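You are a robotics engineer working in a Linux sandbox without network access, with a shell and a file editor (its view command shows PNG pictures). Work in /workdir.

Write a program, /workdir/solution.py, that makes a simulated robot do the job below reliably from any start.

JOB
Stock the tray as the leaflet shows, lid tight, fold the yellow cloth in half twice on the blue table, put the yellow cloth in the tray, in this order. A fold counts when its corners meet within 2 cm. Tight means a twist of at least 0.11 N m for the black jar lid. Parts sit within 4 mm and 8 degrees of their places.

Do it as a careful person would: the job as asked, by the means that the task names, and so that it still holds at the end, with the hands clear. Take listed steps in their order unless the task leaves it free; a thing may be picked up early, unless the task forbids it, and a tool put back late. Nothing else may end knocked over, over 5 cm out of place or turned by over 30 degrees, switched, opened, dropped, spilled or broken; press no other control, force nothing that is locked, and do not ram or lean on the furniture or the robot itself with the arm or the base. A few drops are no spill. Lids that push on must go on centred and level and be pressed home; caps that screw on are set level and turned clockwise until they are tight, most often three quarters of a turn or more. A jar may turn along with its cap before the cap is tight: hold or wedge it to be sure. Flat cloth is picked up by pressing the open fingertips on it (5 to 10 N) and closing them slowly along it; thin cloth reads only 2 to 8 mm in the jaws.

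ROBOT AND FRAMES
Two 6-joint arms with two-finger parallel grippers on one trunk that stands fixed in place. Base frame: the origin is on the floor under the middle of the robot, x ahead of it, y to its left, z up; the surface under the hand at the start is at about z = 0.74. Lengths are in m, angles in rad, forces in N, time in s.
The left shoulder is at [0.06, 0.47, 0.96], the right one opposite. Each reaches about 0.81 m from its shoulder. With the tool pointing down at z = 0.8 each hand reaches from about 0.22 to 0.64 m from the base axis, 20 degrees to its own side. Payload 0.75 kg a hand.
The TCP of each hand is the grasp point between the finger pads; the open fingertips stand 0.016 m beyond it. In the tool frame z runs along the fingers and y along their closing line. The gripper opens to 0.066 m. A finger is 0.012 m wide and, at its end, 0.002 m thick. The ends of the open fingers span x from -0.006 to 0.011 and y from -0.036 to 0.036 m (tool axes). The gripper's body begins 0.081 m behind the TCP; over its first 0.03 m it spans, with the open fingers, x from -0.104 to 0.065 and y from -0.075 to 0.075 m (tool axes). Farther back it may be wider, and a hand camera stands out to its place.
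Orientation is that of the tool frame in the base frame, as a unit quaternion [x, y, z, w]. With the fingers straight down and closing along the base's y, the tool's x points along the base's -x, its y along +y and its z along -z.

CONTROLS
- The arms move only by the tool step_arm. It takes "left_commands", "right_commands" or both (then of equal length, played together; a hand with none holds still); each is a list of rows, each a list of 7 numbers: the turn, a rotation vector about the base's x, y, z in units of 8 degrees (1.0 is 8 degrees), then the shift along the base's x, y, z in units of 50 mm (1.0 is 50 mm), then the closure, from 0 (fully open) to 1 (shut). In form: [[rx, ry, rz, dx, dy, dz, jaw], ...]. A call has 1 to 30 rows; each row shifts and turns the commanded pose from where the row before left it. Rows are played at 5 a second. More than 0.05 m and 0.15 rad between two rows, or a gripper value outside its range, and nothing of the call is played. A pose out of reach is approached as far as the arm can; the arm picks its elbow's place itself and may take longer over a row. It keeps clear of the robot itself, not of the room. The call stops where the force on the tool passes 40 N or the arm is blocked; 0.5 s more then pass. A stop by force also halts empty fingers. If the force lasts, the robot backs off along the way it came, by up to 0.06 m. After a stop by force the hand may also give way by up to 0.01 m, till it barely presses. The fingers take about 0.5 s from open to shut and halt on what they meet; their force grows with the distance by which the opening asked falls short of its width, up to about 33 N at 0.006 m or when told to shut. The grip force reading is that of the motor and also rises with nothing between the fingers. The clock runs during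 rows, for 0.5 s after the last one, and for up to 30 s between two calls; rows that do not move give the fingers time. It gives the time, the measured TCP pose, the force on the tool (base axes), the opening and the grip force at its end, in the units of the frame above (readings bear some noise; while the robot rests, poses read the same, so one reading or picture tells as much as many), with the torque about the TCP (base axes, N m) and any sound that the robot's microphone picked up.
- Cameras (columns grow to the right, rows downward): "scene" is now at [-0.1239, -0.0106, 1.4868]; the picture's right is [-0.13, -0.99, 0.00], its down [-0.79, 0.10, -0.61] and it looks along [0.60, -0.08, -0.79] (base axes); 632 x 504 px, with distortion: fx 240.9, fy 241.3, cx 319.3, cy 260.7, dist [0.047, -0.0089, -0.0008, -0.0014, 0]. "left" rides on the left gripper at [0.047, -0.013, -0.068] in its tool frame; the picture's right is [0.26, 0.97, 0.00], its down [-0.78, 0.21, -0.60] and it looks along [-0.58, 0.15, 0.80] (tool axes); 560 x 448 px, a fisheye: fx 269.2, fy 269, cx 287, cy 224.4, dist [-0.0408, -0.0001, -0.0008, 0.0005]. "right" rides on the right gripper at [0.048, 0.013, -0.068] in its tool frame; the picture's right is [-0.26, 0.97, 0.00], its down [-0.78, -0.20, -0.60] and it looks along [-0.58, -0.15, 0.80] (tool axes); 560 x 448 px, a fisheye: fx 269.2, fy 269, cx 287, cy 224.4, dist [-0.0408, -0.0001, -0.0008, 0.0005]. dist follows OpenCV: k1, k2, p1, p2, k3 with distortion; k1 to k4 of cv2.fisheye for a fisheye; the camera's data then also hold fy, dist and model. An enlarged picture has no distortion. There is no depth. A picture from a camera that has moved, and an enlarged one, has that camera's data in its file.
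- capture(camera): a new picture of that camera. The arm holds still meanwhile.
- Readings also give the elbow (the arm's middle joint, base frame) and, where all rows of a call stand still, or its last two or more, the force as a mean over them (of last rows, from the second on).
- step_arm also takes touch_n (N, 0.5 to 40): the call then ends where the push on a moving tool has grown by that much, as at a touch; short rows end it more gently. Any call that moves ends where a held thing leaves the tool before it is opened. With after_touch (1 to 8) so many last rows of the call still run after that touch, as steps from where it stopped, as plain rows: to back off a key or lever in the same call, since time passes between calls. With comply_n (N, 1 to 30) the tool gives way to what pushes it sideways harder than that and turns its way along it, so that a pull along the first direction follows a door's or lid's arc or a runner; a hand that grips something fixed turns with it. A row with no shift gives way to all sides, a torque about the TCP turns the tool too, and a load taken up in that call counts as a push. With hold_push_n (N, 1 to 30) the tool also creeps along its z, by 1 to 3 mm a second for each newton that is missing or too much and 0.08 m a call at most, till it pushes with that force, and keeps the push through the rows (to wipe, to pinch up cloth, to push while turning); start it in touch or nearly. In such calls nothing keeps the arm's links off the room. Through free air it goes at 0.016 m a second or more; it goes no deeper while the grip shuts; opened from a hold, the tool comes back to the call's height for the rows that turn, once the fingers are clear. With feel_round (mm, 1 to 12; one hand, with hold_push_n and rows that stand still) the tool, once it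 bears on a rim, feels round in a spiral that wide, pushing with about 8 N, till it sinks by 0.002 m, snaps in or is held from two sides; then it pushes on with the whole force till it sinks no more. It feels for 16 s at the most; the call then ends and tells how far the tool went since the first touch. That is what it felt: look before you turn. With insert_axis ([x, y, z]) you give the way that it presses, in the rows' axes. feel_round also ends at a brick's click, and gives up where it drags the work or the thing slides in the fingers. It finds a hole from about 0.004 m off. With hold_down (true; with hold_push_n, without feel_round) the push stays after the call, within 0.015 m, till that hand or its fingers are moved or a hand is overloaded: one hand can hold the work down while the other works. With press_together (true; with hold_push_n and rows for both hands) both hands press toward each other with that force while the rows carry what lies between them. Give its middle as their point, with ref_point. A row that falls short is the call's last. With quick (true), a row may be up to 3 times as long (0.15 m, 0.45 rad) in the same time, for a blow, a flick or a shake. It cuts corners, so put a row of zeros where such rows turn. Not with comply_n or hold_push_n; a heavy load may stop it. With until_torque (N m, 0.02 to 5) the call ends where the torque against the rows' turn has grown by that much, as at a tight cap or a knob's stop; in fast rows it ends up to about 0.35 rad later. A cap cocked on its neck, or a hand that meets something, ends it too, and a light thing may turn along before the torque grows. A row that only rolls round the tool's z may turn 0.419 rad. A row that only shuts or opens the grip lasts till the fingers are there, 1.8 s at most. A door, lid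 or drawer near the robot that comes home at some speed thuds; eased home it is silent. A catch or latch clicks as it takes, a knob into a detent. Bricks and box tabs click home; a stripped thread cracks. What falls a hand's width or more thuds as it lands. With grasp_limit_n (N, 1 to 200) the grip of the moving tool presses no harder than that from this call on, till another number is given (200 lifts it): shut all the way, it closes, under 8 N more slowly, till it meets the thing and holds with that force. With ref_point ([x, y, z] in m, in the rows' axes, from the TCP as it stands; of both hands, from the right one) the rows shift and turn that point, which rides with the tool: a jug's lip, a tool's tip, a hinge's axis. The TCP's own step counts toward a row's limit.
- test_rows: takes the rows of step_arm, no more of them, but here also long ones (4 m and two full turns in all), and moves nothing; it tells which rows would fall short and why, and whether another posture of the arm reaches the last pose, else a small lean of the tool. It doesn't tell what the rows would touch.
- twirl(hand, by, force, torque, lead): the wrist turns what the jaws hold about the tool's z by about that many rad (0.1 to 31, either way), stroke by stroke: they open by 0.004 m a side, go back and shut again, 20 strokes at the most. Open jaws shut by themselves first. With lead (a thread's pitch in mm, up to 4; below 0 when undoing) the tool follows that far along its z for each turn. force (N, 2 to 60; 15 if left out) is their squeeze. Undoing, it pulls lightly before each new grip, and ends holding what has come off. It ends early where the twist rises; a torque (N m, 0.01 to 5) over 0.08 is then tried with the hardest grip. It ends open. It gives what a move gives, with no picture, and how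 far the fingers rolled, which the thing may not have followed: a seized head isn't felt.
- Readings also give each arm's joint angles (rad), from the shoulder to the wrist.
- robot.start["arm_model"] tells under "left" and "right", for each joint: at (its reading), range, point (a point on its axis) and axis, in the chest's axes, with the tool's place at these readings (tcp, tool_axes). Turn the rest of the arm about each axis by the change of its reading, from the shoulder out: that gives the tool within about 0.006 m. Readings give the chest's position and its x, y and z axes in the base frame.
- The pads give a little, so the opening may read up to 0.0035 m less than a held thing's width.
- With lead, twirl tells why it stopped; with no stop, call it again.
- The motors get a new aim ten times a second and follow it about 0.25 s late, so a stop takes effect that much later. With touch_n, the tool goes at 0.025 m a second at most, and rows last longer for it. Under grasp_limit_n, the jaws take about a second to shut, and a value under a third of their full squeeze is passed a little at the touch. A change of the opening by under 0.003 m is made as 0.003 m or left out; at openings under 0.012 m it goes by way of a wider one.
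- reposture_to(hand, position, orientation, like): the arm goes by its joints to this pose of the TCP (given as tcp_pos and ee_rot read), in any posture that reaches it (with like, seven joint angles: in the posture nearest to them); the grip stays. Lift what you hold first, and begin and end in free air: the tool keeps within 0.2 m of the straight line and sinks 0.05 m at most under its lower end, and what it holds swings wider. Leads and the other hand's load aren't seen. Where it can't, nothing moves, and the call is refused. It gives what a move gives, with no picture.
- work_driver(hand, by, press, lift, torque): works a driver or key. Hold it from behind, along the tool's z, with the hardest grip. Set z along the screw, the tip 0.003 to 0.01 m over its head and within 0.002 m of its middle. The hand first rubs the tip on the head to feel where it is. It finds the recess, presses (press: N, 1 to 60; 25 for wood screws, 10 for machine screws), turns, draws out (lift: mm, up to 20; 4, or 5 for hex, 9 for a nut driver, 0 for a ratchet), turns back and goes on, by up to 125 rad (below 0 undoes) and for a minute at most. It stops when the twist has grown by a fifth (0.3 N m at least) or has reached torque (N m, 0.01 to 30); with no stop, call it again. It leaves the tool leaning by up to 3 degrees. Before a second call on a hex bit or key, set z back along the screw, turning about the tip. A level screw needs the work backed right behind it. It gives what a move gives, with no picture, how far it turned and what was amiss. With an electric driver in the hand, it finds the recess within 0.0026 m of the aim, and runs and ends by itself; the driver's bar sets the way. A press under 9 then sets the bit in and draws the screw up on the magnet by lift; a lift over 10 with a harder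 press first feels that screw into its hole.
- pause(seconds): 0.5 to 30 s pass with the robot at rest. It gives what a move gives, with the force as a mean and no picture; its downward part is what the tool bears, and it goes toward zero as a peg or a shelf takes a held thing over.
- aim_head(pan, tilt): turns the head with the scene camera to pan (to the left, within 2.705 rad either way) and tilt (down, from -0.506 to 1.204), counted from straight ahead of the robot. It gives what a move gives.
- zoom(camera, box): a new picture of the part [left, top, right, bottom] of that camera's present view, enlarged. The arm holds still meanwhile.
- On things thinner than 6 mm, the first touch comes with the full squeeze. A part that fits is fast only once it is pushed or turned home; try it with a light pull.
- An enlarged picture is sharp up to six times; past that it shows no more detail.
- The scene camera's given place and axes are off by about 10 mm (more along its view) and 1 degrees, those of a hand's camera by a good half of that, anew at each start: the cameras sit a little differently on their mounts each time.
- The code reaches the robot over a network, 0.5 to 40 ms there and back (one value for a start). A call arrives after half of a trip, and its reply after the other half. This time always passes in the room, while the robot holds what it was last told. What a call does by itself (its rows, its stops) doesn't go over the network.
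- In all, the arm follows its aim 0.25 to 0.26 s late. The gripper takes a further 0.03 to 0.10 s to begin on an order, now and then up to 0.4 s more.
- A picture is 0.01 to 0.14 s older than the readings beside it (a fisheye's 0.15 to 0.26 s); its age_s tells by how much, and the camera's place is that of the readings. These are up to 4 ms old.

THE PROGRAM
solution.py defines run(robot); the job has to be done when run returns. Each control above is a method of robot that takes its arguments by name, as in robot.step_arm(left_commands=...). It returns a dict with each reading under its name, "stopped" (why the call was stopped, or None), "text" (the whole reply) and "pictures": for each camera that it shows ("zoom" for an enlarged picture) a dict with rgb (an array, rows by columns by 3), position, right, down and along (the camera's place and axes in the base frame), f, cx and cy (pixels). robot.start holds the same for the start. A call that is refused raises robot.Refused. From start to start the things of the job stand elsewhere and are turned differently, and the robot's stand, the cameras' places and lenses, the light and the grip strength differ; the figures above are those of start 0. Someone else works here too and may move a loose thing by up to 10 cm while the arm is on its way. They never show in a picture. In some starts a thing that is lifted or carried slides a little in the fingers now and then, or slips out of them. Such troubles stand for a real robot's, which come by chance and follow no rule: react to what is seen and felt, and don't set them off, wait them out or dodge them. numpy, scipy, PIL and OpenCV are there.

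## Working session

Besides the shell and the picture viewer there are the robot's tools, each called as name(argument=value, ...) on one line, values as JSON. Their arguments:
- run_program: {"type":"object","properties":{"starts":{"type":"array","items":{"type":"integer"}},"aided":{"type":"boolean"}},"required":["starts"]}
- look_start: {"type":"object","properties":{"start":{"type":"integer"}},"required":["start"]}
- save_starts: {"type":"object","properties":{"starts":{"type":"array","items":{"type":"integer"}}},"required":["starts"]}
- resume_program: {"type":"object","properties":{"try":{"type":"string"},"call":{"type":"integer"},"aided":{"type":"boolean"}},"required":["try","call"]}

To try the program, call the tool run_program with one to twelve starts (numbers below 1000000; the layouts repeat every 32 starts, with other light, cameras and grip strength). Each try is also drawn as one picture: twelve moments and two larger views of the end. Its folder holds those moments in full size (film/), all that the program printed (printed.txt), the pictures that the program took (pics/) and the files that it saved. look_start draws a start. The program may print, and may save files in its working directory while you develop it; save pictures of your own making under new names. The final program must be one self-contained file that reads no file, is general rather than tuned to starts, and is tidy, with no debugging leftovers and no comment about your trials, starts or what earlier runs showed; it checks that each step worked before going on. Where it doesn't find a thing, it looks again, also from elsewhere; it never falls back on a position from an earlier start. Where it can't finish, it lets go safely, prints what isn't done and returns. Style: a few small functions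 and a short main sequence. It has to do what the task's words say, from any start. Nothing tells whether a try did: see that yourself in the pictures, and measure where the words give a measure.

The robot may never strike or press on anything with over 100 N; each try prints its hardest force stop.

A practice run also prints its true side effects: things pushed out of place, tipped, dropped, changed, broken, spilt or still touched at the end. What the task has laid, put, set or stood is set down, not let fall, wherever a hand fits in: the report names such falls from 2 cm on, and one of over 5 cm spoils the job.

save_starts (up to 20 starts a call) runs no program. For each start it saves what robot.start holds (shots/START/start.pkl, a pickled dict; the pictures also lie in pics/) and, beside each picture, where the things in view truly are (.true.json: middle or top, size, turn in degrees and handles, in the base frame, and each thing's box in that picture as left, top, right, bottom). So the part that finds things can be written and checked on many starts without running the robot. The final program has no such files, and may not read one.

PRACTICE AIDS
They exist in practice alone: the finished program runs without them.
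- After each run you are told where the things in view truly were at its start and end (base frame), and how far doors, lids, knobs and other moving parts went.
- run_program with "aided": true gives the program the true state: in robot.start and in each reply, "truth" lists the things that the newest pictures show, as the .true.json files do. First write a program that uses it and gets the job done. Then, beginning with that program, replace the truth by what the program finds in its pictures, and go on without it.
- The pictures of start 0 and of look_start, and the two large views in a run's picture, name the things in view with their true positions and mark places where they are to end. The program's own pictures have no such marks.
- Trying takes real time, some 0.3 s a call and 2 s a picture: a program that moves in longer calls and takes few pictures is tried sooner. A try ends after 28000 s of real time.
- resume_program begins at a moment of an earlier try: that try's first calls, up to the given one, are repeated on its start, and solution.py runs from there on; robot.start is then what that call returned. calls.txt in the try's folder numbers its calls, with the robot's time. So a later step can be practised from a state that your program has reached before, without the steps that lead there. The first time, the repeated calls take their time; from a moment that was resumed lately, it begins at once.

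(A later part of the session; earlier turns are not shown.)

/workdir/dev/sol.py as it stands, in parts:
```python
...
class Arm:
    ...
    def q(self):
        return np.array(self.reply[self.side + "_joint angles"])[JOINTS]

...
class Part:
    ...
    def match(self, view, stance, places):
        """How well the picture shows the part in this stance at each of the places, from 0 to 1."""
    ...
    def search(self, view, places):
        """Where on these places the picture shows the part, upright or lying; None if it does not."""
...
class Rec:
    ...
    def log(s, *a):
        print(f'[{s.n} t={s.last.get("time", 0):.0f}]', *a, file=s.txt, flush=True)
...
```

run_program(starts=[194,196,200,202,27,28,29,30,118,87,133,82], aided=true)

```text
start 194: the program ran to its end; ended at 880 s after 522 calls; force stops 0; side effects: trial jar on the floor; trial lid on the floor; trial spray on the floor; trial roller on the floor; picture: runs/045_start194/film.png
truly, at the start (base frame, m): white tester jar middle [0.544, 0.084, 0.766], turned 114.0 degrees; tester spray middle [0.508, 0.185, 0.779], turned 75.0 degrees; orange roll-on middle [0.28, 0.043, 0.775], turned -27.0 degrees; massage stick middle [0.412, -0.047, 0.749], turned -74.0 degrees; black jar lid middle [0.459, 0.07, 0.747], turned -119.0 degrees; yellow cloth middle [0.57, 0.298, 0.758], its own corners [[0.517, 0.238, 0.741], [0.494, 0.38, 0.742], [0.631, 0.268, 0.755], [0.627, 0.163, 0.741]], 28% lying open; blue table top [0.546, 0.018, 0.74], turned 90.0 degrees; tray top [0.416, -0.282, 0.746], turned -90.0 degrees; red coupling middle [0.516, 0.572, 0.748], turned 90.0 degrees; yellow plug middle [0.624, 0.573, 0.746], turned 90.0 degrees; wooden tray middle [0.45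, -0.282, 0.755], turned -90.0 degrees; blue coupling middle [0.461, 0.672, 0.748], turned 90.0 degrees
truly, at the end (base frame, m): massage stick middle [0.031, -0.205, 0.055], turned 104.0 degrees; yellow cloth middle [0.399, -0.286, 0.752], its own corners [[0.465, -0.196, 0.753], [0.464, -0.212, 0.751], [0.472, -0.212, 0.762], [0.473, -0.211, 0.75]], 26% lying open; blue table top [0.546, 0.018, 0.74], turned 90.0 degrees; tray top [0.416, -0.282, 0.746], turned -90.0 degrees; spray carton middle [0.346, -0.56, 0.756], turned -6.0 degrees; soap middle [0.461, -0.56, 0.75], turned -6.0 degrees; wooden tray middle [0.45, -0.282, 0.755], turned -90.0 degrees; red coupling middle [0.516, 0.572, 0.748], turned 90.0 degrees; gift box inner wall middle [0.446, -0.673, 0.741], turned to -0.0 degrees (shut 90.0, open 0.0); balm tin middle [0.551, -0.565, 0.749], turned -90.0 degrees; blue coupling middle [0.461, 0.672, 0.748], turned 90.0 degrees; gift box right front ear middle [0.325, -0.726, 0.741], turned to -0.0 degrees (shut 90.0, open 0.0); gift box wall top middle [0.446, -0.7, 0.741], turned to -0.0 degrees (shut 90.0, open 0.0); gift box front wall middle [0.446, -0.728, 0.741], turned to -0.0 degrees (shut 90.0, open 0.0)
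truly, parts that move: gift box inner wall turns from 90 (shut) to 0 (open) degrees: -0 at the start, -0 to -0 on the way, -0 at the end; gift box right front ear turns from 90 (shut) to 0 (open) degrees: -0 at the start, -0 to -0 on the way, -0 at the end; gift box wall top turns from 90 (shut) to 0 (open) degrees: -0 at the start, -0 to -0 on the way, -0 at the end; gift box front wall turns from 90 (shut) to 0 (open) degrees: -0 at the start, -0 to -0 on the way, -0 at the end

start 196: the program ran to its end; ended at 828 s after 516 calls; force stops 0; side effects: trial jar on the floor; trial lid on the floor; trial stick on the floor; trial spray on the floor; trial roller on the floor; compress cloth is still touched; picture: runs/045_start196/film.png
truly, at the start (base frame, m): white tester jar middle [0.551, -0.107, 0.766], turned 162.0 degrees; tester spray middle [0.302, 0.171, 0.779], turned -117.0 degrees; orange roll-on middle [0.328, 0.053, 0.775], turned 97.0 degrees; massage stick middle [0.358, -0.083, 0.749], turned -127.0 degrees; black jar lid middle [0.455, 0.05, 0.747], turned 119.0 degrees; yellow cloth middle [0.563, 0.325, 0.756], its own corners [[0.498, 0.278, 0.741], [0.511, 0.428, 0.742], [0.619, 0.298, 0.756], [0.587, 0.2, 0.741]], 31% lying open; blue table top [0.546, 0.018, 0.74], turned 90.0 degrees; tray top [0.416, -0.282, 0.746], turned -90.0 degrees; wooden tray middle [0.45, -0.282, 0.755], turned -90.0 degrees; tray leaflet middle [0.732, -0.202, 0.873], turned -90.0 degrees
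truly, at the end (base frame, m): yellow cloth middle [0.447, 0.086, 0.749], its own corners [[0.358, 0.129, 0.741], [0.506, 0.176, 0.742], [0.275, 0.079, 0.748], [0.531, -0.074, 0.741]], 50% lying open; blue table top [0.546, 0.018, 0.74], turned 90.0 degrees; tray top [0.416, -0.282, 0.746], turned -90.0 degrees; spray carton middle [0.346, -0.56, 0.756], turned -6.0 degrees; soap middle [0.461, -0.56, 0.75], turned -6.0 degrees; red coupling middle [0.516, 0.572, 0.748], turned 90.0 degrees; wooden tray middle [0.45, -0.282, 0.755], turned -90.0 degrees; balm tin middle [0.551, -0.565, 0.749], turned -90.0 degrees; gift box inner wall middle [0.446, -0.673, 0.741], turned to -0.0 degrees (shut 90.0, open 0.0); gift box right front ear middle [0.326, -0.726, 0.741], turned to -0.0 degrees (shut 90.0, open 0.0); nozzle stand middle [0.776, 0.57, 0.853], turned -90.0 degrees; gift box wall top middle [0.446, -0.7, 0.741], turned to -0.0 degrees (shut 90.0, open 0.0); tray leaflet middle [0.732, -0.202, 0.873], turned -90.0 degrees; gift box front wall middle [0.446, -0.727, 0.741], turned to -0.0 degrees (shut 90.0, open 0.0)
truly, parts that move: gift box inner wall turns from 90 (shut) to 0 (open) degrees: -0 at the start, -0 to -0 on the way, -0 at the end; gift box right front ear turns from 90 (shut) to 0 (open) degrees: -0 at the start, -0 to -0 on the way, -0 at the end; gift box wall top turns from 90 (shut) to 0 (open) degrees: -0 at the start, -0 to -0 on the way, -0 at the end; gift box front wall turns from 90 (shut) to 0 (open) degrees: -0 at the start, -0 to -0 on the way, -0 at the end
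the cloth could not be picked up
practice time is up

start 200: the program ran to its end; ended at 771 s after 481 calls; force stops 0; side effects: trial jar on the floor; trial lid on the floor; trial stick on the floor; trial spray on the floor; trial roller broken; picture: runs/045_start200/film.png
truly, at the start (base frame, m): white tester jar middle [0.502, 0.214, 0.766], turned 130.0 degrees; tester spray middle [0.611, 0.081, 0.779], turned 102.0 degrees; orange roll-on middle [0.343, 0.042, 0.775], turned -9.0 degrees; massage stick middle [0.431, 0.026, 0.749], turned -119.0 degrees; black jar lid middle [0.538, 0.003, 0.747], turned -108.0 degrees; yellow cloth middle [0.587, 0.379, 0.758], its own corners [[0.549, 0.308, 0.741], [0.5, 0.455, 0.741], [0.642, 0.381, 0.771], [0.644, 0.257, 0.741]], 30% lying open; blue table top [0.596, 0.068, 0.74], turned 90.0 degrees; tray top [0.466, -0.232, 0.746], turned -90.0 degrees; wooden tray middle [0.5, -0.232, 0.755], turned -90.0 degrees
truly, at the end (base frame, m): white tester jar middle [0.249, 0.152, 0.029], turned 130.0 degrees; massage stick middle [0.24, 0.22, 0.01], turned -42.0 degrees; black jar lid middle [0.208, -0.306, 0.007], turned -106.0 degrees; yellow cloth middle [0.486, 0.077, 0.742], its own corners [[0.321, 0.141, 0.741], [0.334, 0.134, 0.743], [0.639, 0.159, 0.742], [0.637, 0.16, 0.742]], 51% lying open; blue table top [0.596, 0.068, 0.74], turned 90.0 degrees; tray top [0.466, -0.232, 0.746], turned -90.0 degrees; spray carton middle [0.396, -0.51, 0.756], turned -6.0 degrees; soap middle [0.511, -0.51, 0.75], turned -6.0 degrees; gift box right front ear middle [0.376, -0.676, 0.741], turned to -0.0 degrees (shut 90.0, open 0.0); gift box inner wall middle [0.496, -0.623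, 0.741], turned to -0.0 degrees (shut 90.0, open 0.0); gift box wall top middle [0.496, -0.65, 0.741], turned to -0.0 degrees (shut 90.0, open 0.0); balm tin middle [0.601, -0.515, 0.749], turned -90.0 degrees; gift box front wall middle [0.496, -0.677, 0.741], turned to -0.0 degrees (shut 90.0, open 0.0); wooden tray middle [0.5, -0.232, 0.755], turned -90.0 degrees; red coupling middle [0.566, 0.622, 0.748], turned 90.0 degrees
truly, parts that move: gift box right front ear turns from 90 (shut) to 0 (open) degrees: -0 at the start, -0 to -0 on the way, -0 at the end; gift box inner wall turns from 90 (shut) to 0 (open) degrees: -0 at the start, -0 to -0 on the way, -0 at the end; gift box wall top turns from 90 (shut) to 0 (open) degrees: -0 at the start, -0 to -0 on the way, -0 at the end; gift box front wall turns from 90 (shut) to 0 (open) degrees: -0 at the start, -0 to -0 on the way, -0 at the end
the cloth lies out of reach
the cloth lies out of reach

start 202: the program ran to its end; ended at 835 s after 540 calls; force stops 0; side effects: trial jar on the floor; trial lid on the floor; trial stick on the floor; trial spray on the floor; trial roller broken; picture: runs/045_start202/film.png
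truly, at the start (base frame, m): white tester jar middle [0.53, 0.081, 0.766], turned -144.0 degrees; tester spray middle [0.336, 0.063, 0.779], turned -10.0 degrees; orange roll-on middle [0.479, 0.159, 0.775], turned -95.0 degrees; massage stick middle [0.375, -0.119, 0.749], turned -88.0 degrees; black jar lid middle [0.42, 0.078, 0.747], turned 63.0 degrees; yellow cloth middle [0.557, 0.351, 0.758], its own corners [[0.497, 0.296, 0.741], [0.508, 0.428, 0.767], [0.593, 0.324, 0.776], [0.591, 0.229, 0.742]], 26% lying open; blue table top [0.546, 0.018, 0.74], turned 90.0 degrees; tray top [0.416, -0.282, 0.746], turned -90.0 degrees; red coupling middle [0.516, 0.572, 0.748], turned 90.0 degrees; wooden tray middle [0.45, -0.282, 0.755], turned -90.0 degrees; yellow plug middle [0.624, 0.573, 0.746], turned 90.0 degrees; blue coupling middle [0.461, 0.672, 0.748], turned 90.0 degrees; nozzle stand middle [0.776, 0.57, 0.853], turned -90.0 degrees; tray leaflet middle [0.73, -0.184, 0.873], turned -89.0 degrees
truly, at the end (base frame, m): tester spray middle [0.55, 0.532, 0.015], turned 148.0 degrees; orange roll-on middle [-8.451, 3.447, -59.965], turned -102.0 degrees; black jar lid middle [0.223, 0.149, 0.01], turned -138.0 degrees; yellow cloth middle [0.479, 0.058, 0.749], its own corners [[0.527, 0.227, 0.769], [0.403, 0.074, 0.744], [0.552, -0.134, 0.742], [0.365, 0.029, 0.748]], 42% lying open; blue table top [0.546, 0.018, 0.74], turned 90.0 degrees; tray top [0.416, -0.282, 0.746], turned -90.0 degrees; spray carton middle [0.346, -0.56, 0.756], turned -6.0 degrees; soap middle [0.461, -0.56, 0.75], turned -6.0 degrees; wooden tray middle [0.45, -0.282, 0.755], turned -90.0 degrees; red coupling middle [0.516, 0.572, 0.748], turned 90.0 degrees;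 gift box inner wall middle [0.446, -0.673, 0.741], turned to -0.0 degrees (shut 90.0, open 0.0); balm tin middle [0.551, -0.565, 0.749], turned -90.0 degrees; blue coupling middle [0.461, 0.672, 0.748], turned 90.0 degrees; gift box right front ear middle [0.326, -0.726, 0.741], turned to -0.0 degrees (shut 90.0, open 0.0); gift box wall top middle [0.446, -0.7, 0.741], turned to -0.0 degrees (shut 90.0, open 0.0)
truly, parts that move: gift box inner wall turns from 90 (shut) to 0 (open) degrees: -0 at the start, -0 to -0 on the way, -0 at the end; gift box right front ear turns from 90 (shut) to 0 (open) degrees: -0 at the start, -0 to -0 on the way, -0 at the end; gift box wall top turns from 90 (shut) to 0 (open) degrees: -0 at the start, -0 to -0 on the way, -0 at the end; gift box front wall turns from 90 (shut) to 0 (open) degrees: -0 at the start, -0 to -0 on the way, -0 at the end
practice time is up

start 27: the program ran to its end; ended at 940 s after 591 calls; force stops 0; side effects: trial jar on the floor; trial lid on the floor; trial stick on the floor; trial spray on the floor; trial roller broken; picture: runs/045_start27/film.png
truly, at the start (base frame, m): white tester jar middle [0.384, 0.052, 0.766], turned -50.0 degrees; tester spray middle [0.569, 0.072, 0.779], turned 177.0 degrees; orange roll-on middle [0.526, -0.001, 0.775], turned -77.0 degrees; massage stick middle [0.359, -0.033, 0.749], turned -114.0 degrees; black jar lid middle [0.302, 0.192, 0.747], turned -166.0 degrees; yellow cloth middle [0.563, 0.347, 0.759], its own corners [[0.53, 0.283, 0.741], [0.473, 0.414, 0.762], [0.609, 0.356, 0.784], [0.671, 0.239, 0.741]], 32% lying open; blue table top [0.546, 0.018, 0.74], turned 90.0 degrees; tray top [0.416, -0.282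, 0.746], turned -90.0 degrees; wooden tray middle [0.45, -0.282, 0.755], turned -90.0 degrees; tray leaflet middle [0.745, -0.161, 0.873], turned -89.0 degrees
truly, at the end (base frame, m): tester spray middle [0.181, 0.246, 0.015], turned -163.0 degrees; orange roll-on middle [-8.446, 3.463, -59.968], turned -57.0 degrees; massage stick middle [0.24, -0.797, 0.01], turned -161.0 degrees; black jar lid middle [0.311, 0.149, 0.007], turned -14.0 degrees; yellow cloth middle [0.399, -0.283, 0.751], its own corners [[0.488, -0.211, 0.748], [0.48, -0.215, 0.747], [0.441, -0.187, 0.751], [0.436, -0.185, 0.752]], 27% lying open; blue table top [0.546, 0.018, 0.74], turned 90.0 degrees; tray top [0.416, -0.282, 0.746], turned -90.0 degrees; spray carton middle [0.346, -0.56, 0.756], turned -6.0 degrees; soap middle [0.461, -0.56, 0.75], turned -6.0 degrees; wooden tray middle [0.45, -0.282, 0.755], turned -90.0 degrees; red coupling middle [0.516, 0.572, 0.748], turned 90.0 degrees; balm tin middle [0.551, -0.565, 0.749], turned -90.0 degrees; gift box inner wall middle [0.446, -0.673, 0.741], turned to -0.0 degrees (shut 90.0, open 0.0); blue coupling middle [0.461, 0.672, 0.748], turned 90.0 degrees; gift box right front ear middle [0.325, -0.726, 0.741], turned to -0.0 degrees (shut 90.0, open 0.0); gift box wall top middle [0.446, -0.7, 0.741], turned to -0.0 degrees (shut 90.0, open 0.0)
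truly, parts that move: gift box inner wall turns from 90 (shut) to 0 (open) degrees: -0 at the start, -0 to -0 on the way, -0 at the end; gift box right front ear turns from 90 (shut) to 0 (open) degrees: -0 at the start, -0 to -0 on the way, -0 at the end; gift box wall top turns from 90 (shut) to 0 (open) degrees: -0 at the start, -0 to -0 on the way, -0 at the end; gift box front wall turns from 90 (shut) to 0 (open) degrees: -0 at the start, -0 to -0 on the way, -0 at the end
the cloth could not be picked up

start 28: the program ran to its end; ended at 852 s after 529 calls; force stops 0; side effects: trial lid on the floor; trial spray on the floor; trial roller on the floor; picture: runs/045_start28/film.png
truly, at the start (base frame, m): white tester jar middle [0.449, -0.001, 0.766], turned -36.0 degrees; tester spray middle [0.545, 0.019, 0.779], turned -60.0 degrees; orange roll-on middle [0.346, 0.172, 0.775], turned 111.0 degrees; massage stick middle [0.352, -0.075, 0.749], turned -115.0 degrees; black jar lid middle [0.643, 0.101, 0.747], turned 75.0 degrees; yellow cloth middle [0.49, 0.308, 0.756], its own corners [[0.457, 0.234, 0.741], [0.393, 0.344, 0.767], [0.536, 0.298, 0.769], [0.586, 0.191, 0.741]], 31% lying open; blue table top [0.546, 0.018, 0.74], turned 90.0 degrees; tray top [0.416, -0.282, 0.746], turned -90.0 degrees; wooden tray middle [0.45, -0.282, 0.755], turned -90.0 degrees; tray leaflet middle [0.727, -0.185, 0.873], turned -92.0 degrees
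truly, at the end (base frame, m): massage stick middle [0.076, -0.215, 0.055], turned 67.0 degrees; yellow cloth middle [0.432, 0.051, 0.744], its own corners [[0.297, -0.11, 0.749], [0.269, 0.183, 0.756], [0.576, 0.215, 0.744], [0.603, -0.06, 0.746]], 91% lying open; blue table top [0.546, 0.018, 0.74], turned 90.0 degrees; tray top [0.416, -0.282, 0.746], turned -90.0 degrees; spray carton middle [0.346, -0.56, 0.756], turned -6.0 degrees; soap middle [0.461, -0.56, 0.75], turned -6.0 degrees; wooden tray middle [0.45, -0.282, 0.755], turned -90.0 degrees; red coupling middle [0.516, 0.572, 0.748], turned 90.0 degrees; gift box inner wall middle [0.446, -0.673, 0.741], turned to -0.0 degrees (shut 90.0, open 0.0); balm tin middle [0.551, -0.565, 0.749], turned -90.0 degrees; blue coupling middle [0.461, 0.672, 0.748], turned 90.0 degrees; gift box right front ear middle [0.325, -0.726, 0.741], turned to -0.0 degrees (shut 90.0, open 0.0); gift box wall top middle [0.446, -0.7, 0.741], turned to -0.0 degrees (shut 90.0, open 0.0)
truly, parts that move: gift box inner wall turns from 90 (shut) to 0 (open) degrees: -0 at the start, -0 to -0 on the way, -0 at the end; gift box right front ear turns from 90 (shut) to 0 (open) degrees: -0 at the start, -0 to -0 on the way, -0 at the end; gift box wall top turns from 90 (shut) to 0 (open) degrees: -0 at the start, -0 to -0 on the way, -0 at the end; gift box front wall turns from 90 (shut) to 0 (open) degrees: -0 at the start, -0 to -0 on the way, -0 at the end
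the cloth could not be picked up
practice time is up

start 29: the program ran to its end; ended at 940 s after 587 calls; force stops 0; side effects: trial jar on the floor; trial lid on the floor; trial stick on the floor; trial spray on the floor; trial roller broken; picture: runs/045_start29/film.png
truly, at the start (base frame, m): white tester jar middle [0.489, -0.107, 0.766], turned -71.0 degrees; tester spray middle [0.487, 0.057, 0.779], turned 71.0 degrees; orange roll-on middle [0.604, 0.045, 0.775], turned -89.0 degrees; massage stick middle [0.384, -0.12, 0.749], turned -73.0 degrees; black jar lid middle [0.325, 0.052, 0.747], turned -62.0 degrees; yellow cloth middle [0.567, 0.266, 0.757], its own corners [[0.554, 0.187, 0.741], [0.49, 0.304, 0.766], [0.61, 0.26, 0.773], [0.685, 0.167, 0.741]], 29% lying open; blue table top [0.546, 0.018, 0.74], turned 90.0 degrees; tray top [0.416, -0.282, 0.746], turned -90.0 degrees; wooden tray middle [0.45, -0.282, 0.755], turned -90.0 degrees
truly, at the end (base frame, m): orange roll-on middle [-8.449, 3.436, -59.968], turned -109.0 degrees; massage stick middle [0.216, -0.161, 0.01], turned -29.0 degrees; yellow cloth middle [0.403, -0.263, 0.753], its own corners [[0.423, -0.163, 0.777], [0.497, -0.222, 0.752], [0.5, -0.205, 0.748], [0.437, -0.166, 0.777]], 29% lying open; blue table top [0.546, 0.018, 0.74], turned 90.0 degrees; tray top [0.416, -0.282, 0.746], turned -90.0 degrees; spray carton middle [0.346, -0.56, 0.756], turned -6.0 degrees; soap middle [0.461, -0.56, 0.75], turned -6.0 degrees; wooden tray middle [0.45, -0.282, 0.755], turned -90.0 degrees; red coupling middle [0.516, 0.572, 0.748], turned 90.0 degrees; gift box inner wall middle [0.446, -0.673, 0.741], turned to -0.0 degrees (shut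 90.0, open 0.0); balm tin middle [0.551, -0.565, 0.749], turned -90.0 degrees; gift box right front ear middle [0.325, -0.726, 0.741], turned to -0.0 degrees (shut 90.0, open 0.0); blue coupling middle [0.461, 0.672, 0.748], turned 90.0 degrees; gift box wall top middle [0.446, -0.7, 0.741], turned to -0.0 degrees (shut 90.0, open 0.0); gift box front wall middle [0.446, -0.728, 0.741], turned to -0.0 degrees (shut 90.0, open 0.0)
truly, parts that move: gift box inner wall turns from 90 (shut) to 0 (open) degrees: -0 at the start, -0 to -0 on the way, -0 at the end; gift box right front ear turns from 90 (shut) to 0 (open) degrees: -0 at the start, -0 to -0 on the way, -0 at the end; gift box wall top turns from 90 (shut) to 0 (open) degrees: -0 at the start, -0 to -0 on the way, -0 at the end; gift box front wall turns from 90 (shut) to 0 (open) degrees: -0 at the start, -0 to -0 on the way, -0 at the end

start 30: the program ran to its end; ended at 831 s after 499 calls; force stops 0; side effects: trial jar on the floor; trial lid on the floor; trial spray on the floor; trial roller broken; compress cloth is still touched; picture: runs/045_start30/film.png
truly, at the start (base frame, m): white tester jar middle [0.561, 0.021, 0.766], turned 1.0 degrees; tester spray middle [0.514, -0.098, 0.779], turned -96.0 degrees; orange roll-on middle [0.291, 0.155, 0.775], turned -163.0 degrees; massage stick middle [0.395, -0.104, 0.749], turned -65.0 degrees; black jar lid middle [0.448, 0.041, 0.747], turned -157.0 degrees; yellow cloth middle [0.503, 0.327, 0.757], its own corners [[0.486, 0.253, 0.741], [0.395, 0.379, 0.747], [0.551, 0.339, 0.757], [0.619, 0.23, 0.742]], 31% lying open; blue table top [0.546, 0.018, 0.74], turned 90.0 degrees; tray top [0.416, -0.282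, 0.746], turned -90.0 degrees; wooden tray middle [0.45, -0.282, 0.755], turned -90.0 degrees
truly, at the end (base frame, m): orange roll-on middle [-8.45, 3.45, -59.965], turned -162.0 degrees; massage stick middle [0.209, -0.103, 0.055], turned 131.0 degrees; black jar lid middle [0.229, 0.445, 0.007], turned -143.0 degrees; yellow cloth middle [0.507, 0.076, 0.75], its own corners [[0.35, -0.025, 0.741], [0.489, 0.254, 0.75], [0.536, 0.201, 0.745], [0.536, -0.094, 0.749]], 50% lying open; blue table top [0.546, 0.018, 0.74], turned 90.0 degrees; tray top [0.416, -0.282, 0.746], turned -90.0 degrees; spray carton middle [0.346, -0.56, 0.756], turned -6.0 degrees; soap middle [0.461, -0.56, 0.75], turned -6.0 degrees; red coupling middle [0.516, 0.572, 0.748], turned 90.0 degrees; wooden tray middle [0.45, -0.282, 0.755], turned -90.0 degrees; gift box inner wall middle [0.446, -0.673, 0.741], turned to -0.0 degrees (shut 90.0, open 0.0); balm tin middle [0.551, -0.565, 0.749], turned -90.0 degrees; gift box right front ear middle [0.325, -0.726, 0.741], turned to -0.0 degrees (shut 90.0, open 0.0); tray leaflet middle [0.723, -0.214, 0.873], turned -91.0 degrees; gift box wall top middle [0.446, -0.7, 0.741], turned to -0.0 degrees (shut 90.0, open 0.0); nozzle stand middle [0.776, 0.57, 0.853], turned -90.0 degrees
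truly, parts that move: gift box inner wall turns from 90 (shut) to 0 (open) degrees: -0 at the start, -0 to -0 on the way, -0 at the end; gift box right front ear turns from 90 (shut) to 0 (open) degrees: -0 at the start, -0 to -0 on the way, -0 at the end; gift box wall top turns from 90 (shut) to 0 (open) degrees: -0 at the start, -0 to -0 on the way, -0 at the end; gift box front wall turns from 90 (shut) to 0 (open) degrees: -0 at the start, -0 to -0 on the way, -0 at the end
the cloth could not be picked up
practice time is up

start 118: the program ran to its end; ended at 837 s after 539 calls; force stops 0; side effects: trial stick on the floor; trial spray on the floor; trial roller broken; picture: runs/045_start118/film.png
truly, at the start (base frame, m): white tester jar middle [0.499, 0.01, 0.766], turned -136.0 degrees; tester spray middle [0.444, 0.144, 0.779], turned 176.0 degrees; orange roll-on middle [0.545, 0.153, 0.775], turned -170.0 degrees; massage stick middle [0.436, -0.09, 0.749], turned -56.0 degrees; black jar lid middle [0.576, -0.104, 0.747], turned -17.0 degrees; yellow cloth middle [0.602, 0.344, 0.757], its own corners [[0.551, 0.284, 0.741], [0.54, 0.451, 0.746], [0.644, 0.321, 0.76], [0.657, 0.205, 0.741]], 30% lying open; blue table top [0.596, 0.018, 0.74], turned 90.0 degrees; tray top [0.466, -0.282, 0.746], turned -90.0 degrees; wooden tray middle [0.5, -0.282, 0.755], turned -90.0 degrees
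truly, at the end (base frame, m): white tester jar middle [0.57, 0.04, 0.762], turned 93.0 degrees; tester spray middle [0.238, 0.14, 0.039], turned 170.0 degrees; orange roll-on middle [-8.4, 3.435, -59.967], turned -168.0 degrees; massage stick middle [0.235, -0.161, 0.01], turned -56.0 degrees; black jar lid middle [0.174, -0.157, 0.053], turned -161.0 degrees; yellow cloth middle [0.536, 0.062, 0.753], its own corners [[0.62, -0.081, 0.741], [0.516, -0.001, 0.776], [0.624, 0.242, 0.763], [0.398, 0.051, 0.752]], 36% lying open; tray top [0.466, -0.282, 0.746], turned -90.0 degrees; spray carton middle [0.396, -0.56, 0.756], turned -6.0 degrees; soap middle [0.511, -0.56, 0.75], turned -6.0 degrees; wooden tray middle [0.5, -0.282, 0.755], turned -90.0 degrees; gift box right front ear middle [0.376, -0.726, 0.741], turned to -0.0 degrees (shut 90.0, open 0.0); red coupling middle [0.566, 0.572, 0.748], turned 90.0 degrees; gift box inner wall middle [0.496, -0.673, 0.741], turned to -0.0 degrees (shut 90.0, open 0.0); blue coupling middle [0.511, 0.672, 0.748], turned 90.0 degrees
truly, parts that move: gift box right front ear turns from 90 (shut) to 0 (open) degrees: -0 at the start, -0 to -0 on the way, -0 at the end; gift box inner wall turns from 90 (shut) to 0 (open) degrees: -0 at the start, -0 to -0 on the way, -0 at the end; gift box wall top turns from 90 (shut) to 0 (open) degrees: -0 at the start, -0 to -0 on the way, -0 at the end
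practice time is up

start 87: the program ran to its end; ended at 931 s after 569 calls; force stops 0; side effects: trial jar on the floor; trial lid on the floor; trial stick on the floor; trial roller broken; picture: runs/045_start87/film.png
truly, at the start (base frame, m): white tester jar middle [0.608, 0.054, 0.766], turned 172.0 degrees; tester spray middle [0.499, 0.106, 0.779], turned -46.0 degrees; orange roll-on middle [0.521, -0.084, 0.775], turned -91.0 degrees; massage stick middle [0.438, -0.044, 0.749], turned -82.0 degrees; black jar lid middle [0.399, 0.058, 0.747], turned -150.0 degrees; yellow cloth middle [0.521, 0.32, 0.757], its own corners [[0.477, 0.246, 0.741], [0.449, 0.397, 0.742], [0.565, 0.298, 0.772], [0.585, 0.22, 0.741]], 27% lying open; blue table top [0.596, 0.068, 0.74], turned 90.0 degrees; tray top [0.466, -0.232, 0.746], turned -90.0 degrees; wooden tray middle [0.5, -0.232, 0.755], turned -90.0 degrees
truly, at the end (base frame, m): white tester jar middle [0.228, 0.164, 0.026], turned 172.0 degrees; orange roll-on middle [-8.399, 3.501, -59.965], turned -94.0 degrees; massage stick middle [0.234, -0.126, 0.01], turned 107.0 degrees; black jar lid middle [0.301, 0.123, 0.007], turned -84.0 degrees; yellow cloth middle [0.454, -0.22, 0.751], its own corners [[0.524, -0.139, 0.747], [0.53, -0.149, 0.747], [0.532, -0.145, 0.756], [0.51, -0.142, 0.762]], 26% lying open; blue table top [0.596, 0.068, 0.74], turned 90.0 degrees; tray top [0.466, -0.232, 0.746], turned -90.0 degrees; spray carton middle [0.396, -0.51, 0.756], turned -6.0 degrees; soap middle [0.511, -0.51, 0.75], turned -6.0 degrees; gift box right front ear middle [0.376, -0.676, 0.741], turned to -0.0 degrees (shut 90.0, open 0.0); gift box inner wall middle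 [0.496, -0.623, 0.741], turned to -0.0 degrees (shut 90.0, open 0.0); gift box wall top middle [0.496, -0.65, 0.741], turned to -0.0 degrees (shut 90.0, open 0.0); balm tin middle [0.601, -0.515, 0.749], turned -90.0 degrees; gift box front wall middle [0.496, -0.677, 0.741], turned to -0.0 degrees (shut 90.0, open 0.0); wooden tray middle [0.5, -0.232, 0.755], turned -90.0 degrees
truly, parts that move: gift box right front ear turns from 90 (shut) to 0 (open) degrees: -0 at the start, -0 to -0 on the way, -0 at the end; gift box inner wall turns from 90 (shut) to 0 (open) degrees: -0 at the start, -0 to -0 on the way, -0 at the end; gift box wall top turns from 90 (shut) to 0 (open) degrees: -0 at the start, -0 to -0 on the way, -0 at the end; gift box front wall turns from 90 (shut) to 0 (open) degrees: -0 at the start, -0 to -0 on the way, -0 at the end
the folded cloth could not be picked up

start 133: the program ran to its end; ended at 807 s after 492 calls; force stops 0; side effects: trial jar on the floor; trial lid on the floor; trial spray on the floor; trial roller broken; compress cloth is still touched; picture: runs/045_start133/film.png
truly, at the start (base frame, m): white tester jar middle [0.507, 0.015, 0.766], turned 103.0 degrees; tester spray middle [0.508, 0.206, 0.779], turned -122.0 degrees; orange roll-on middle [0.418, -0.022, 0.775], turned 173.0 degrees; massage stick middle [0.405, 0.033, 0.749], turned -100.0 degrees; black jar lid middle [0.341, 0.144, 0.747], turned -74.0 degrees; yellow cloth middle [0.585, 0.425, 0.758], its own corners [[0.574, 0.35, 0.741], [0.493, 0.452, 0.766], [0.609, 0.419, 0.78], [0.707, 0.349, 0.742]], 26% lying open; blue table top [0.546, 0.118, 0.74], turned 90.0 degrees; tray top [0.416, -0.182, 0.746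], turned -90.0 degrees; wooden tray middle [0.45, -0.182, 0.755], turned -90.0 degrees; tray leaflet middle [0.74, -0.117, 0.873], turned -90.0 degrees
truly, at the end (base frame, m): orange roll-on middle [-8.447, 3.555, -59.965], turned 172.0 degrees; massage stick middle [0.131, 0.16, 0.055], turned -99.0 degrees; black jar lid middle [0.226, 0.174, 0.007], turned -22.0 degrees; yellow cloth middle [0.465, 0.173, 0.748], its own corners [[0.562, 0.294, 0.774], [0.306, 0.211, 0.745], [0.488, -0.029, 0.75], [0.409, 0.153, 0.743]], 51% lying open; blue table top [0.546, 0.118, 0.74], turned 90.0 degrees; tray top [0.416, -0.182, 0.746], turned -90.0 degrees; spray carton middle [0.346, -0.46, 0.756], turned -6.0 degrees; soap middle [0.461, -0.46, 0.75], turned -6.0 degrees; gift box right front ear middle [0.325, -0.626, 0.741], turned to -0.0 degrees (shut 90.0, open 0.0); red coupling middle [0.516, 0.672, 0.748], turned 90.0 degrees; yellow plug middle [0.624, 0.673, 0.746], turned 90.0 degrees; gift box inner wall middle [0.446, -0.573, 0.741], turned to -0.0 degrees (shut 90.0, open 0.0); gift box wall top middle [0.446, -0.6, 0.741], turned to -0.0 degrees (shut 90.0, open 0.0); gift box front wall middle [0.446, -0.628, 0.741], turned to -0.0 degrees (shut 90.0, open 0.0); balm tin middle [0.551, -0.465, 0.749], turned -90.0 degrees; gift box right side middle [0.325, -0.723, 0.741], turned to 0.0 degrees (shut 90.0, open 0.0)
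truly, parts that move: gift box right front ear turns from 90 (shut) to 0 (open) degrees: -0 at the start, -0 to -0 on the way, -0 at the end; gift box inner wall turns from 90 (shut) to 0 (open) degrees: -0 at the start, -0 to -0 on the way, -0 at the end; gift box wall top turns from 90 (shut) to 0 (open) degrees: -0 at the start, -0 to -0 on the way, -0 at the end; gift box front wall turns from 90 (shut) to 0 (open) degrees: -0 at the start, -0 to -0 on the way, -0 at the end; gift box right side turns from 90 (shut) to 0 (open) degrees: 0 at the start, 0 to 0 on the way, 0 at the end
practice time is up

start 82: the program ran to its end; ended at 981 s after 570 calls; force stops 0; side effects: trial lid on the floor; trial stick on the floor; trial spray on the floor; trial roller broken; picture: runs/045_start82/film.png
truly, at the start (base frame, m): white tester jar middle [0.57, 0.025, 0.766], turned -174.0 degrees; tester spray middle [0.495, -0.16, 0.779], turned -116.0 degrees; orange roll-on middle [0.379, -0.088, 0.775], turned 86.0 degrees; massage stick middle [0.412, -0.151, 0.749], turned -123.0 degrees; black jar lid middle [0.521, -0.062, 0.747], turned -28.0 degrees; yellow cloth middle [0.515, 0.242, 0.757], its own corners [[0.45, 0.182, 0.741], [0.457, 0.339, 0.743], [0.566, 0.229, 0.756], [0.565, 0.132, 0.741]], 29% lying open; blue table top [0.546, -0.032, 0.74], turned 90.0 degrees; tray top [0.416, -0.332, 0.746], turned -90.0 degrees; wooden tray middle [0.45, -0.332, 0.755], turned -90.0 degrees
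truly, at the end (base frame, m): white tester jar middle [0.077, 0.22, 0.068], turned -131.0 degrees; orange roll-on middle [-8.452, 3.401, -59.965], turned 85.0 degrees; yellow cloth middle [0.403, -0.316, 0.752], its own corners [[0.459, -0.225, 0.752], [0.456, -0.228, 0.755], [0.502, -0.26, 0.747], [0.488, -0.259, 0.747]], 28% lying open; blue table top [0.546, -0.032, 0.74], turned 90.0 degrees; tray top [0.416, -0.332, 0.746], turned -90.0 degrees; spray carton middle [0.346, -0.61, 0.756], turned -6.0 degrees; wooden tray middle [0.45, -0.332, 0.755], turned -90.0 degrees; soap middle [0.461, -0.61, 0.75], turned -6.0 degrees; red coupling middle [0.516, 0.522, 0.748], turned 90.0 degrees; blue coupling middle [0.461, 0.622, 0.748], turned 90.0 degrees; balm tin middle [0.551, -0.615, 0.749], turned -90.0 degrees; gift box inner wall middle [0.446, -0.723, 0.741], turned to -0.0 degrees (shut 90.0, open 0.0)
truly, parts that move: gift box inner wall turns from 90 (shut) to 0 (open) degrees: -0 at the start, -0 to -0 on the way, -0 at the end; gift box right front ear turns from 90 (shut) to 0 (open) degrees: -0 at the start, -0 to -0 on the way, -0 at the end; gift box wall top turns from 90 (shut) to 0 (open) degrees: -0 at the start, -0 to -0 on the way, -0 at the end
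```

```bash
cd /workdir; cat > dev/h45.py <<'E'
from h44 import *
for f in sorted(glob.glob(f'runs/{sys.argv[1]}_start*/log.txt')):
    txt=open(f).read(); v=re.search(r"'name': '(\w)'",txt); print(f.split('/')[1],v and v[1])
    t0=0; steps=0
    for l in txt.split('\n'):
        m=re.match(r'\[(\d+) t=(\d+)\] (\w+) ?(.*)',l)
        if not m: continue
        n,t,k,r=int(m[1]),int(m[2]),m[3],m[4]
        if k=='variant': t0=t
        if k=='step': steps+=1
        if k=='quad': q=r
        if k=='closed': print('         closed',r[:90])
        if k=='trouble': print('   ',n,t,'TROUBLE',r); t0=t; steps=0
        if k=='state' and r.startswith('seen'):
            c=np.array(eval(re.search(r'(\[\[.*?\]\])',r)[1]))*1000; g=sorted(round(np.linalg.norm(c[a]-c[b])) for a in range(4) for b in range(a))
            print('   ',n,t,r[:5],q[2:44],(f'dt {t-t0} steps {steps}' if r[4]=='1' else g[:2] if r[4]=='2' else g)); t0=t; steps=0
E
python3 dev/h45.py 045
```

```text
045_start118 A
045_start133 C
045_start194 D
    169 260 seen1 [318. 318. 317. 321.] [7. 2. 5. 3.] [0.435 dt 147 steps 5
         closed [('left', 0.0023), ('right', 0.0019)] 
    193 308 seen2 [314. 164. 320. 161.] [ 1. 10.  5.  1.] [0 [6, 19]
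    213 346 seen2 [160. 322. 158. 322.] [2. 5. 3. 1.] [0.429 [7, 20]
         closed [('left', 0.0036), ('right', 0.0034)] 
    237 396 seen4 [155. 165. 167. 162.] [ 2.  4. 10.  5.] [  [7, 8, 10, 16, 16, 18]
    258 437 seen5 [161. 157. 159. 161.] [0. 6. 5. 2.] [ 0.40 [3, 6, 6, 17, 19, 19]
    259 437 seen5 [161. 157. 159. 161.] [0. 6. 5. 2.] [ 0.40 [3, 6, 6, 17, 19, 19]
         closed [('right', 0.0015)] 
    433 706 seen1 [315. 319. 318. 313.] [2. 6. 4. 4.] [0.437 dt 269 steps 7
         closed [('left', 0.0036), ('right', 0.0021)] 
    457 755 seen2 [313. 158. 320. 161.] [2. 6. 8. 2.] [0.365 [13, 14]
    477 793 seen2 [161. 321. 155. 314.] [7. 9. 5. 0.] [0.426 [12, 16]
         closed [('left', 0.0025), ('right', 0.0021)] 
    501 839 seen4 [153. 176. 165. 160.] [ 2. 15.  8.  7.] [0 [7, 15, 16, 16, 20, 22]
    522 880 seen5 [167. 152. 160. 164.] [ 9.  4. 16.  5.] [  [9, 12, 14, 16, 17, 20]
045_start196 D
    231 356 seen1 [318. 319. 317. 316.] [ 3. 10.  5.  2.] [0 dt 239 steps 7
         closed [('left', 0.0061), ('right', 0.0066)] stopped in row 9 (left hand): the held thing left th
         closed [('left', 0.0025), ('right', 0.0029)] stopped in row 1 (right hand): the held thing left t
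         closed [('left', 0.0019), ('right', 0.0018)] 
    257 404 seen2 [309. 163. 318. 163.] [ 1.  7. 11.  1.] [0 [2, 16]
    277 441 seen2 [158. 317. 157. 316.] [4. 5. 4. 1.] [0.425 [3, 15]
         closed [('left', 0.0032), ('right', 0.0053)] 
    301 494 seen4 [153. 168. 168. 160.] [1. 7. 6. 2.] [ 0.36 [3, 11, 11, 14, 21, 24]
    303 494 seen4 [153. 167. 167. 161.] [1. 7. 7. 2.] [ 0.36 [3, 11, 11, 14, 21, 24]
         closed [('left', 0.0)] 
    315 511 TROUBLE the cloth could not be picked up
045_start200 A
    304 468 seen1 [314. 321. 318. 317.] [1. 2. 9. 4.] [0.487 dt 354 steps 8
         closed [('left', 0.0066), ('right', 0.0053)] stopped in row 8 (right hand): the held thing left t
         closed [('left', 0.002), ('right', 0.0019)] 
    329 517 seen2 [310. 160. 322. 156.] [2. 8. 6. 0.] [0.413 [10, 16]
    349 554 seen2 [158. 332. 157. 315.] [1. 3. 3. 0.] [0.480 [7, 16]
    349 554 TROUBLE the cloth lies out of reach
    429 675 seen1 [315. 318. 318. 316.] [ 4.  5. 10.  1.] [0 dt 121 steps 3
         closed [('left', 0.0038), ('right', 0.003)] stopped in row 9 (right hand): the held thing left th
         closed [('left', 0.002), ('right', 0.0019)] 
    455 726 seen2 [312. 160. 320. 157.] [1. 6. 5. 1.] [0.413 [2, 15]
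    476 763 seen2 [159. 326. 157. 317.] [7. 3. 3. 1.] [0.480 [2, 15]
    476 763 TROUBLE the cloth lies out of reach
045_start202 A
045_start27 D
    289 417 seen1 [314. 318. 319. 321.] [ 0. 14.  3. 16.] [0 dt 295 steps 7
         closed [('left', 0.0066), ('right', 0.0062)] stopped in row 8 (left hand): the held thing left th
         closed [('left', 0.002), ('right', 0.002)] 
    314 466 seen2 [313. 160. 324. 163.] [ 2.  3. 12.  4.] [0 [19, 32]
    334 504 seen2 [160. 321. 152. 316.] [6. 7. 5. 1.] [0.425 [18, 31]
         closed [('left', 0.0027), ('right', 0.0031)] 
    359 551 seen4 [156. 175. 173. 161.] [ 4. 19.  5.  1.] [0 [13, 16, 21, 26, 30, 42]
    361 551 seen4 [157. 175. 172. 159.] [ 4. 19.  4.  1.] [0 [13, 16, 21, 26, 30, 42]
         closed [('left', 0.0)] 
    372 568 TROUBLE the cloth could not be picked up
    500 765 seen1 [313. 319. 315. 312.] [ 1. 21.  1. 11.] [0 dt 197 steps 6
         closed [('left', 0.002), ('right', 0.0047)] 
    525 816 seen2 [311. 168. 328. 156.] [ 2. 20.  5.  2.] [0 [14, 32]
    546 855 seen2 [161. 329. 149. 316.] [19.  5.  3.  1.] [0 [16, 32]
         closed [('left', 0.002), ('right', 0.0027)] 
    570 903 seen4 [153. 174. 174. 163.] [ 5. 21.  5.  3.] [  [4, 14, 48, 51, 53, 57]
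    591 940 seen5 [146. 173. 164. 139.] [18. 21.  4.  4.] [  [5, 9, 48, 53, 53, 58]
045_start28 B
    177 288 seen1 [312. 321. 316. 318.] [9. 2. 3. 1.] [0.448 dt 164 steps 4
         closed [('left', 0.002), ('right', 0.0024)] 
    201 336 seen2 [314. 161. 319. 159.] [1. 5. 4. 2.] [0.371 [8, 9]
    221 373 seen2 [160. 327. 154. 316.] [1. 2. 7. 3.] [0.433 [6, 9]
         closed [('left', 0.0036), ('right', 0.0035)] stopped in row 10 (left hand): the held thing left t
         closed [('left', 0.0024), ('right', 0.0022)] 
    246 421 seen4 [158. 189. 159. 153.] [ 5. 17.  1. 11.] [  [19, 21, 38, 46, 48, 60]
    248 421 seen4 [159. 189. 158. 154.] [ 5. 16.  1. 11.] [  [19, 21, 38, 46, 48, 60]
         closed [('left', 0.0)] 
    260 449 TROUBLE the cloth could not be picked up
045_start29 C
    496 767 seen1 [310. 315. 317. 316.] [1. 4. 4. 6.] [0.456 dt 643 steps 15
         closed [('left', 0.0021), ('right', 0.0023)] 
    520 817 seen2 [311. 163. 317. 157.] [1. 3. 7. 1.] [0.371 [9, 10]
    541 856 seen2 [156. 316. 157. 321.] [3. 2. 3. 0.] [0.434 [8, 12]
         closed [('left', 0.0023), ('right', 0.0032)] 
    565 902 seen4 [153. 227. 190. 159.] [ 2. 68.  4.  3.] [  [5, 12, 81, 82, 93, 93]
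    587 940 seen5 [166. 161. 171. 164.] [14. 11.  4. 18.] [  [14, 18, 80, 86, 92, 98]
045_start30 E
    268 419 seen1 [321. 315. 312. 319.] [1. 2. 7. 4.] [0.451 dt 301 steps 8
         closed [('left', 0.0025), ('right', 0.0019)] 
    292 469 seen2 [315. 159. 317. 161.] [7. 3. 5. 1.] [0.375 [7, 21]
    312 508 seen2 [153. 319. 159. 321.] [1. 5. 4. 8.] [0.431 [7, 21]
         closed [('left', 0.0046), ('right', 0.0042)] 
    336 564 seen4 [156. 167. 175. 160.] [ 2. 13. 15.  7.] [  [8, 14, 20, 21, 24, 28]
    338 564 seen4 [157. 168. 174. 160.] [ 2. 12. 14.  7.] [  [8, 14, 20, 21, 24, 28]
         closed [('left', 0.0065)] stopped in row 5 (left hand): the held thing left the tool; 
         closed [('left', 0.0)] 
    351 584 TROUBLE the cloth could not be picked up
045_start82 E
    226 361 seen1 [315. 314. 317. 321.] [6. 4. 5. 4.] [0.451 dt 241 steps 7
         closed [('left', 0.0021), ('right', 0.0018)] 
    250 404 seen2 [315. 159. 317. 162.] [1. 8. 8. 0.] [0.374 [5, 9]
    269 441 seen2 [159. 328. 158. 314.] [3. 5. 3. 1.] [0.436 [5, 10]
         closed [('left', 0.0023), ('right', 0.0034)] 
    293 489 seen4 [153. 165. 163. 165.] [0. 9. 9. 1.] [0.375 [7, 12, 13, 16, 21, 23]
    295 489 seen4 [154. 164. 163. 166.] [ 1.  8. 11.  0.] [0 [7, 12, 13, 16, 21, 23]
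         closed [('left', 0.013)] stopped in row 3 (left hand): the held thing left the tool; 
         closed [('left', 0.0065)] 
    479 794 seen1 [316. 315. 318. 320.] [ 1. 11.  4.  6.] [0 dt 305 steps 7
         closed [('left', 0.0036), ('right', 0.0039)] 
    503 843 seen2 [315. 162. 329. 159.] [ 3. 10.  9.  3.] [0 [16, 22]
    523 881 seen2 [157. 331. 157. 314.] [13.  5.  4.  3.] [0 [17, 21]
         closed [('left', 0.0049), ('right', 0.006)] 
         closed [('right', 0.0034)] 
    549 940 seen4 [150. 193. 177. 166.] [11. 30. 12.  1.] [  [4, 14, 45, 46, 56, 57]
    570 981 seen5 [181. 164. 166. 127.] [29. 13.  2.  4.] [  [5, 14, 45, 45, 56, 57]
045_start87 B
    213 323 seen1 [314. 320. 317. 317.] [ 4. 16.  4.  6.] [0 dt 202 steps 5
         closed [('left', 0.0021), ('right', 0.0023)] 
    237 373 seen2 [316. 162. 317. 159.] [1. 5. 4. 1.] [0.420 [7, 23]
    257 411 seen2 [159. 318. 157. 315.] [4. 4. 1. 0.] [0.483 [8, 23]
         closed [('left', 0.0019), ('right', 0.003)] 
    282 462 seen4 [153. 199. 176. 170.] [ 4. 36.  5.  4.] [0 [18, 24, 51, 51, 74, 75]
    282 462 TROUBLE the folded cloth could not be picked up
    477 752 seen1 [312. 313. 315. 318.] [ 2. 15.  5.  5.] [0 dt 290 steps 6
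         closed [('left', 0.0029), ('right', 0.0021)] 
    501 802 seen2 [307. 162. 318. 164.] [ 1.  9. 12.  2.] [0 [11, 20]
    522 840 seen2 [154. 312. 158. 310.] [6. 7. 4. 5.] [0.486 [13, 20]
         closed [('left', 0.003), ('right', 0.0029)] 
    545 890 seen4 [151. 168. 159. 159.] [3. 6. 3. 1.] [0.422 [5, 17, 17, 17, 19, 22]
    569 931 seen5 [166. 173. 155. 143.] [17. 13.  4.  1.] [  [10, 12, 13, 21, 23, 26]
```

```bash
cd /workdir; ls -l --time-style=full-iso runs/045_start82/film.png runs/045_start82/log.txt runs/045_start194/log.txt dev/h45.py solution.py
```

```text
-rw-r--r-- 1 agent agent     893 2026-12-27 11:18:45.334642486 +0000 dev/h45.py
-rw-r--r-- 1 agent agent   57168 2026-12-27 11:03:57.050605020 +0000 runs/045_start194/log.txt
-rw-r--r-- 1 agent agent 1185736 1970-01-01 00:00:00.000000000 +0000 runs/045_start82/film.png
-rw-r--r-- 1 agent agent   62339 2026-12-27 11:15:53.030635219 +0000 runs/045_start82/log.txt
-rw-r--r-- 1 agent agent  105992 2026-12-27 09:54:34.003273358 +0000 solution.py
```

```bash
cd /workdir; for d in runs/045_start*; do echo $d $(du -sm $d | cut -f1)MB $(find $d -type f | wc -l) files $(find $d -type f -newermt 2026-01-01 -printf '%TT\n' | sort | sed -n '1p;$p' | cut -c1-8); done; for d in runs/044_start* runs/043_start*; do echo $d $(du -sm $d | cut -f1)MB $(find $d -type f | wc -l) files $(find $d -type f -newermt 2026-01-01 -printf '%TT\n' | sort | sed -n '1p;$p' | cut -c1-8); done; du -sm runs; df -h /workdir | tail -1; du -sm runs/045_start82/*/ runs/045_start82/log.pkl
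```

```text
runs/045_start118 73MB 299 files 09:56:48 11:04:39
runs/045_start133 75MB 307 files 09:57:45 11:08:17
runs/045_start194 79MB 289 files 09:56:48 11:03:57
runs/045_start196 72MB 295 files 09:56:48 11:05:52
runs/045_start200 61MB 264 files 09:57:42 10:50:18
runs/045_start202 74MB 283 files 09:56:42 11:03:12
runs/045_start27 84MB 321 files 09:56:47 11:09:12
runs/045_start28 70MB 286 files 09:57:49 11:04:20
runs/045_start29 78MB 313 files 09:56:47 11:15:44
runs/045_start30 83MB 292 files 09:57:47 11:04:52
runs/045_start82 82MB 315 files 09:57:47 11:15:53
runs/045_start87 74MB 295 files 09:57:48 11:07:03
runs/044_start194 71MB 253 files 08:47:49 09:13:06
runs/044_start196 66MB 269 files 08:47:51 09:15:44
runs/044_start197 48MB 195 files 08:48:33 09:14:28
runs/044_start200 71MB 296 files 08:47:51 09:27:38
runs/044_start202 64MB 236 files 08:47:49 09:09:42
runs/044_start204 60MB 240 files 08:48:29 09:12:30
runs/044_start206 66MB 253 files 08:48:31 09:13:22
runs/044_start27 71MB 265 files 08:47:51 09:15:29
runs/044_start28 60MB 243 files 08:48:32 09:12:24
runs/044_start29 66MB 253 files 08:47:50 09:14:27
runs/044_start30 74MB 253 files 08:48:30 09:13:40
runs/044_start31 68MB 275 files 08:48:33 09:16:15
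runs/043_start163 118MB 444 files 07:27:49 08:02:50
runs/043_start171 117MB 428 files 07:27:49 07:59:01
runs/043_start172 125MB 522 files 07:27:50 08:04:58
runs/043_start175 149MB 522 files 07:27:50 08:07:16
runs/043_start176 102MB 413 files 07:28:20 07:57:00
runs/043_start177 112MB 435 files 07:28:22 08:02:16
runs/043_start178 115MB 431 files 07:28:21 07:57:13
runs/043_start180 123MB 448 files 07:27:50 07:58:51
runs/043_start181 135MB 530 files 07:28:21 08:13:22
runs/043_start184 109MB 473 files 07:27:49 08:11:42
runs/043_start185 124MB 437 files 07:28:17 08:00:12
runs/043_start186 122MB 467 files 07:28:19 08:00:11
15342	runs
/dev/vda        252G   17G   65G  21% /
3	runs/045_start82/film/
35	runs/045_start82/pics/
3	runs/045_start82/log.pkl
```

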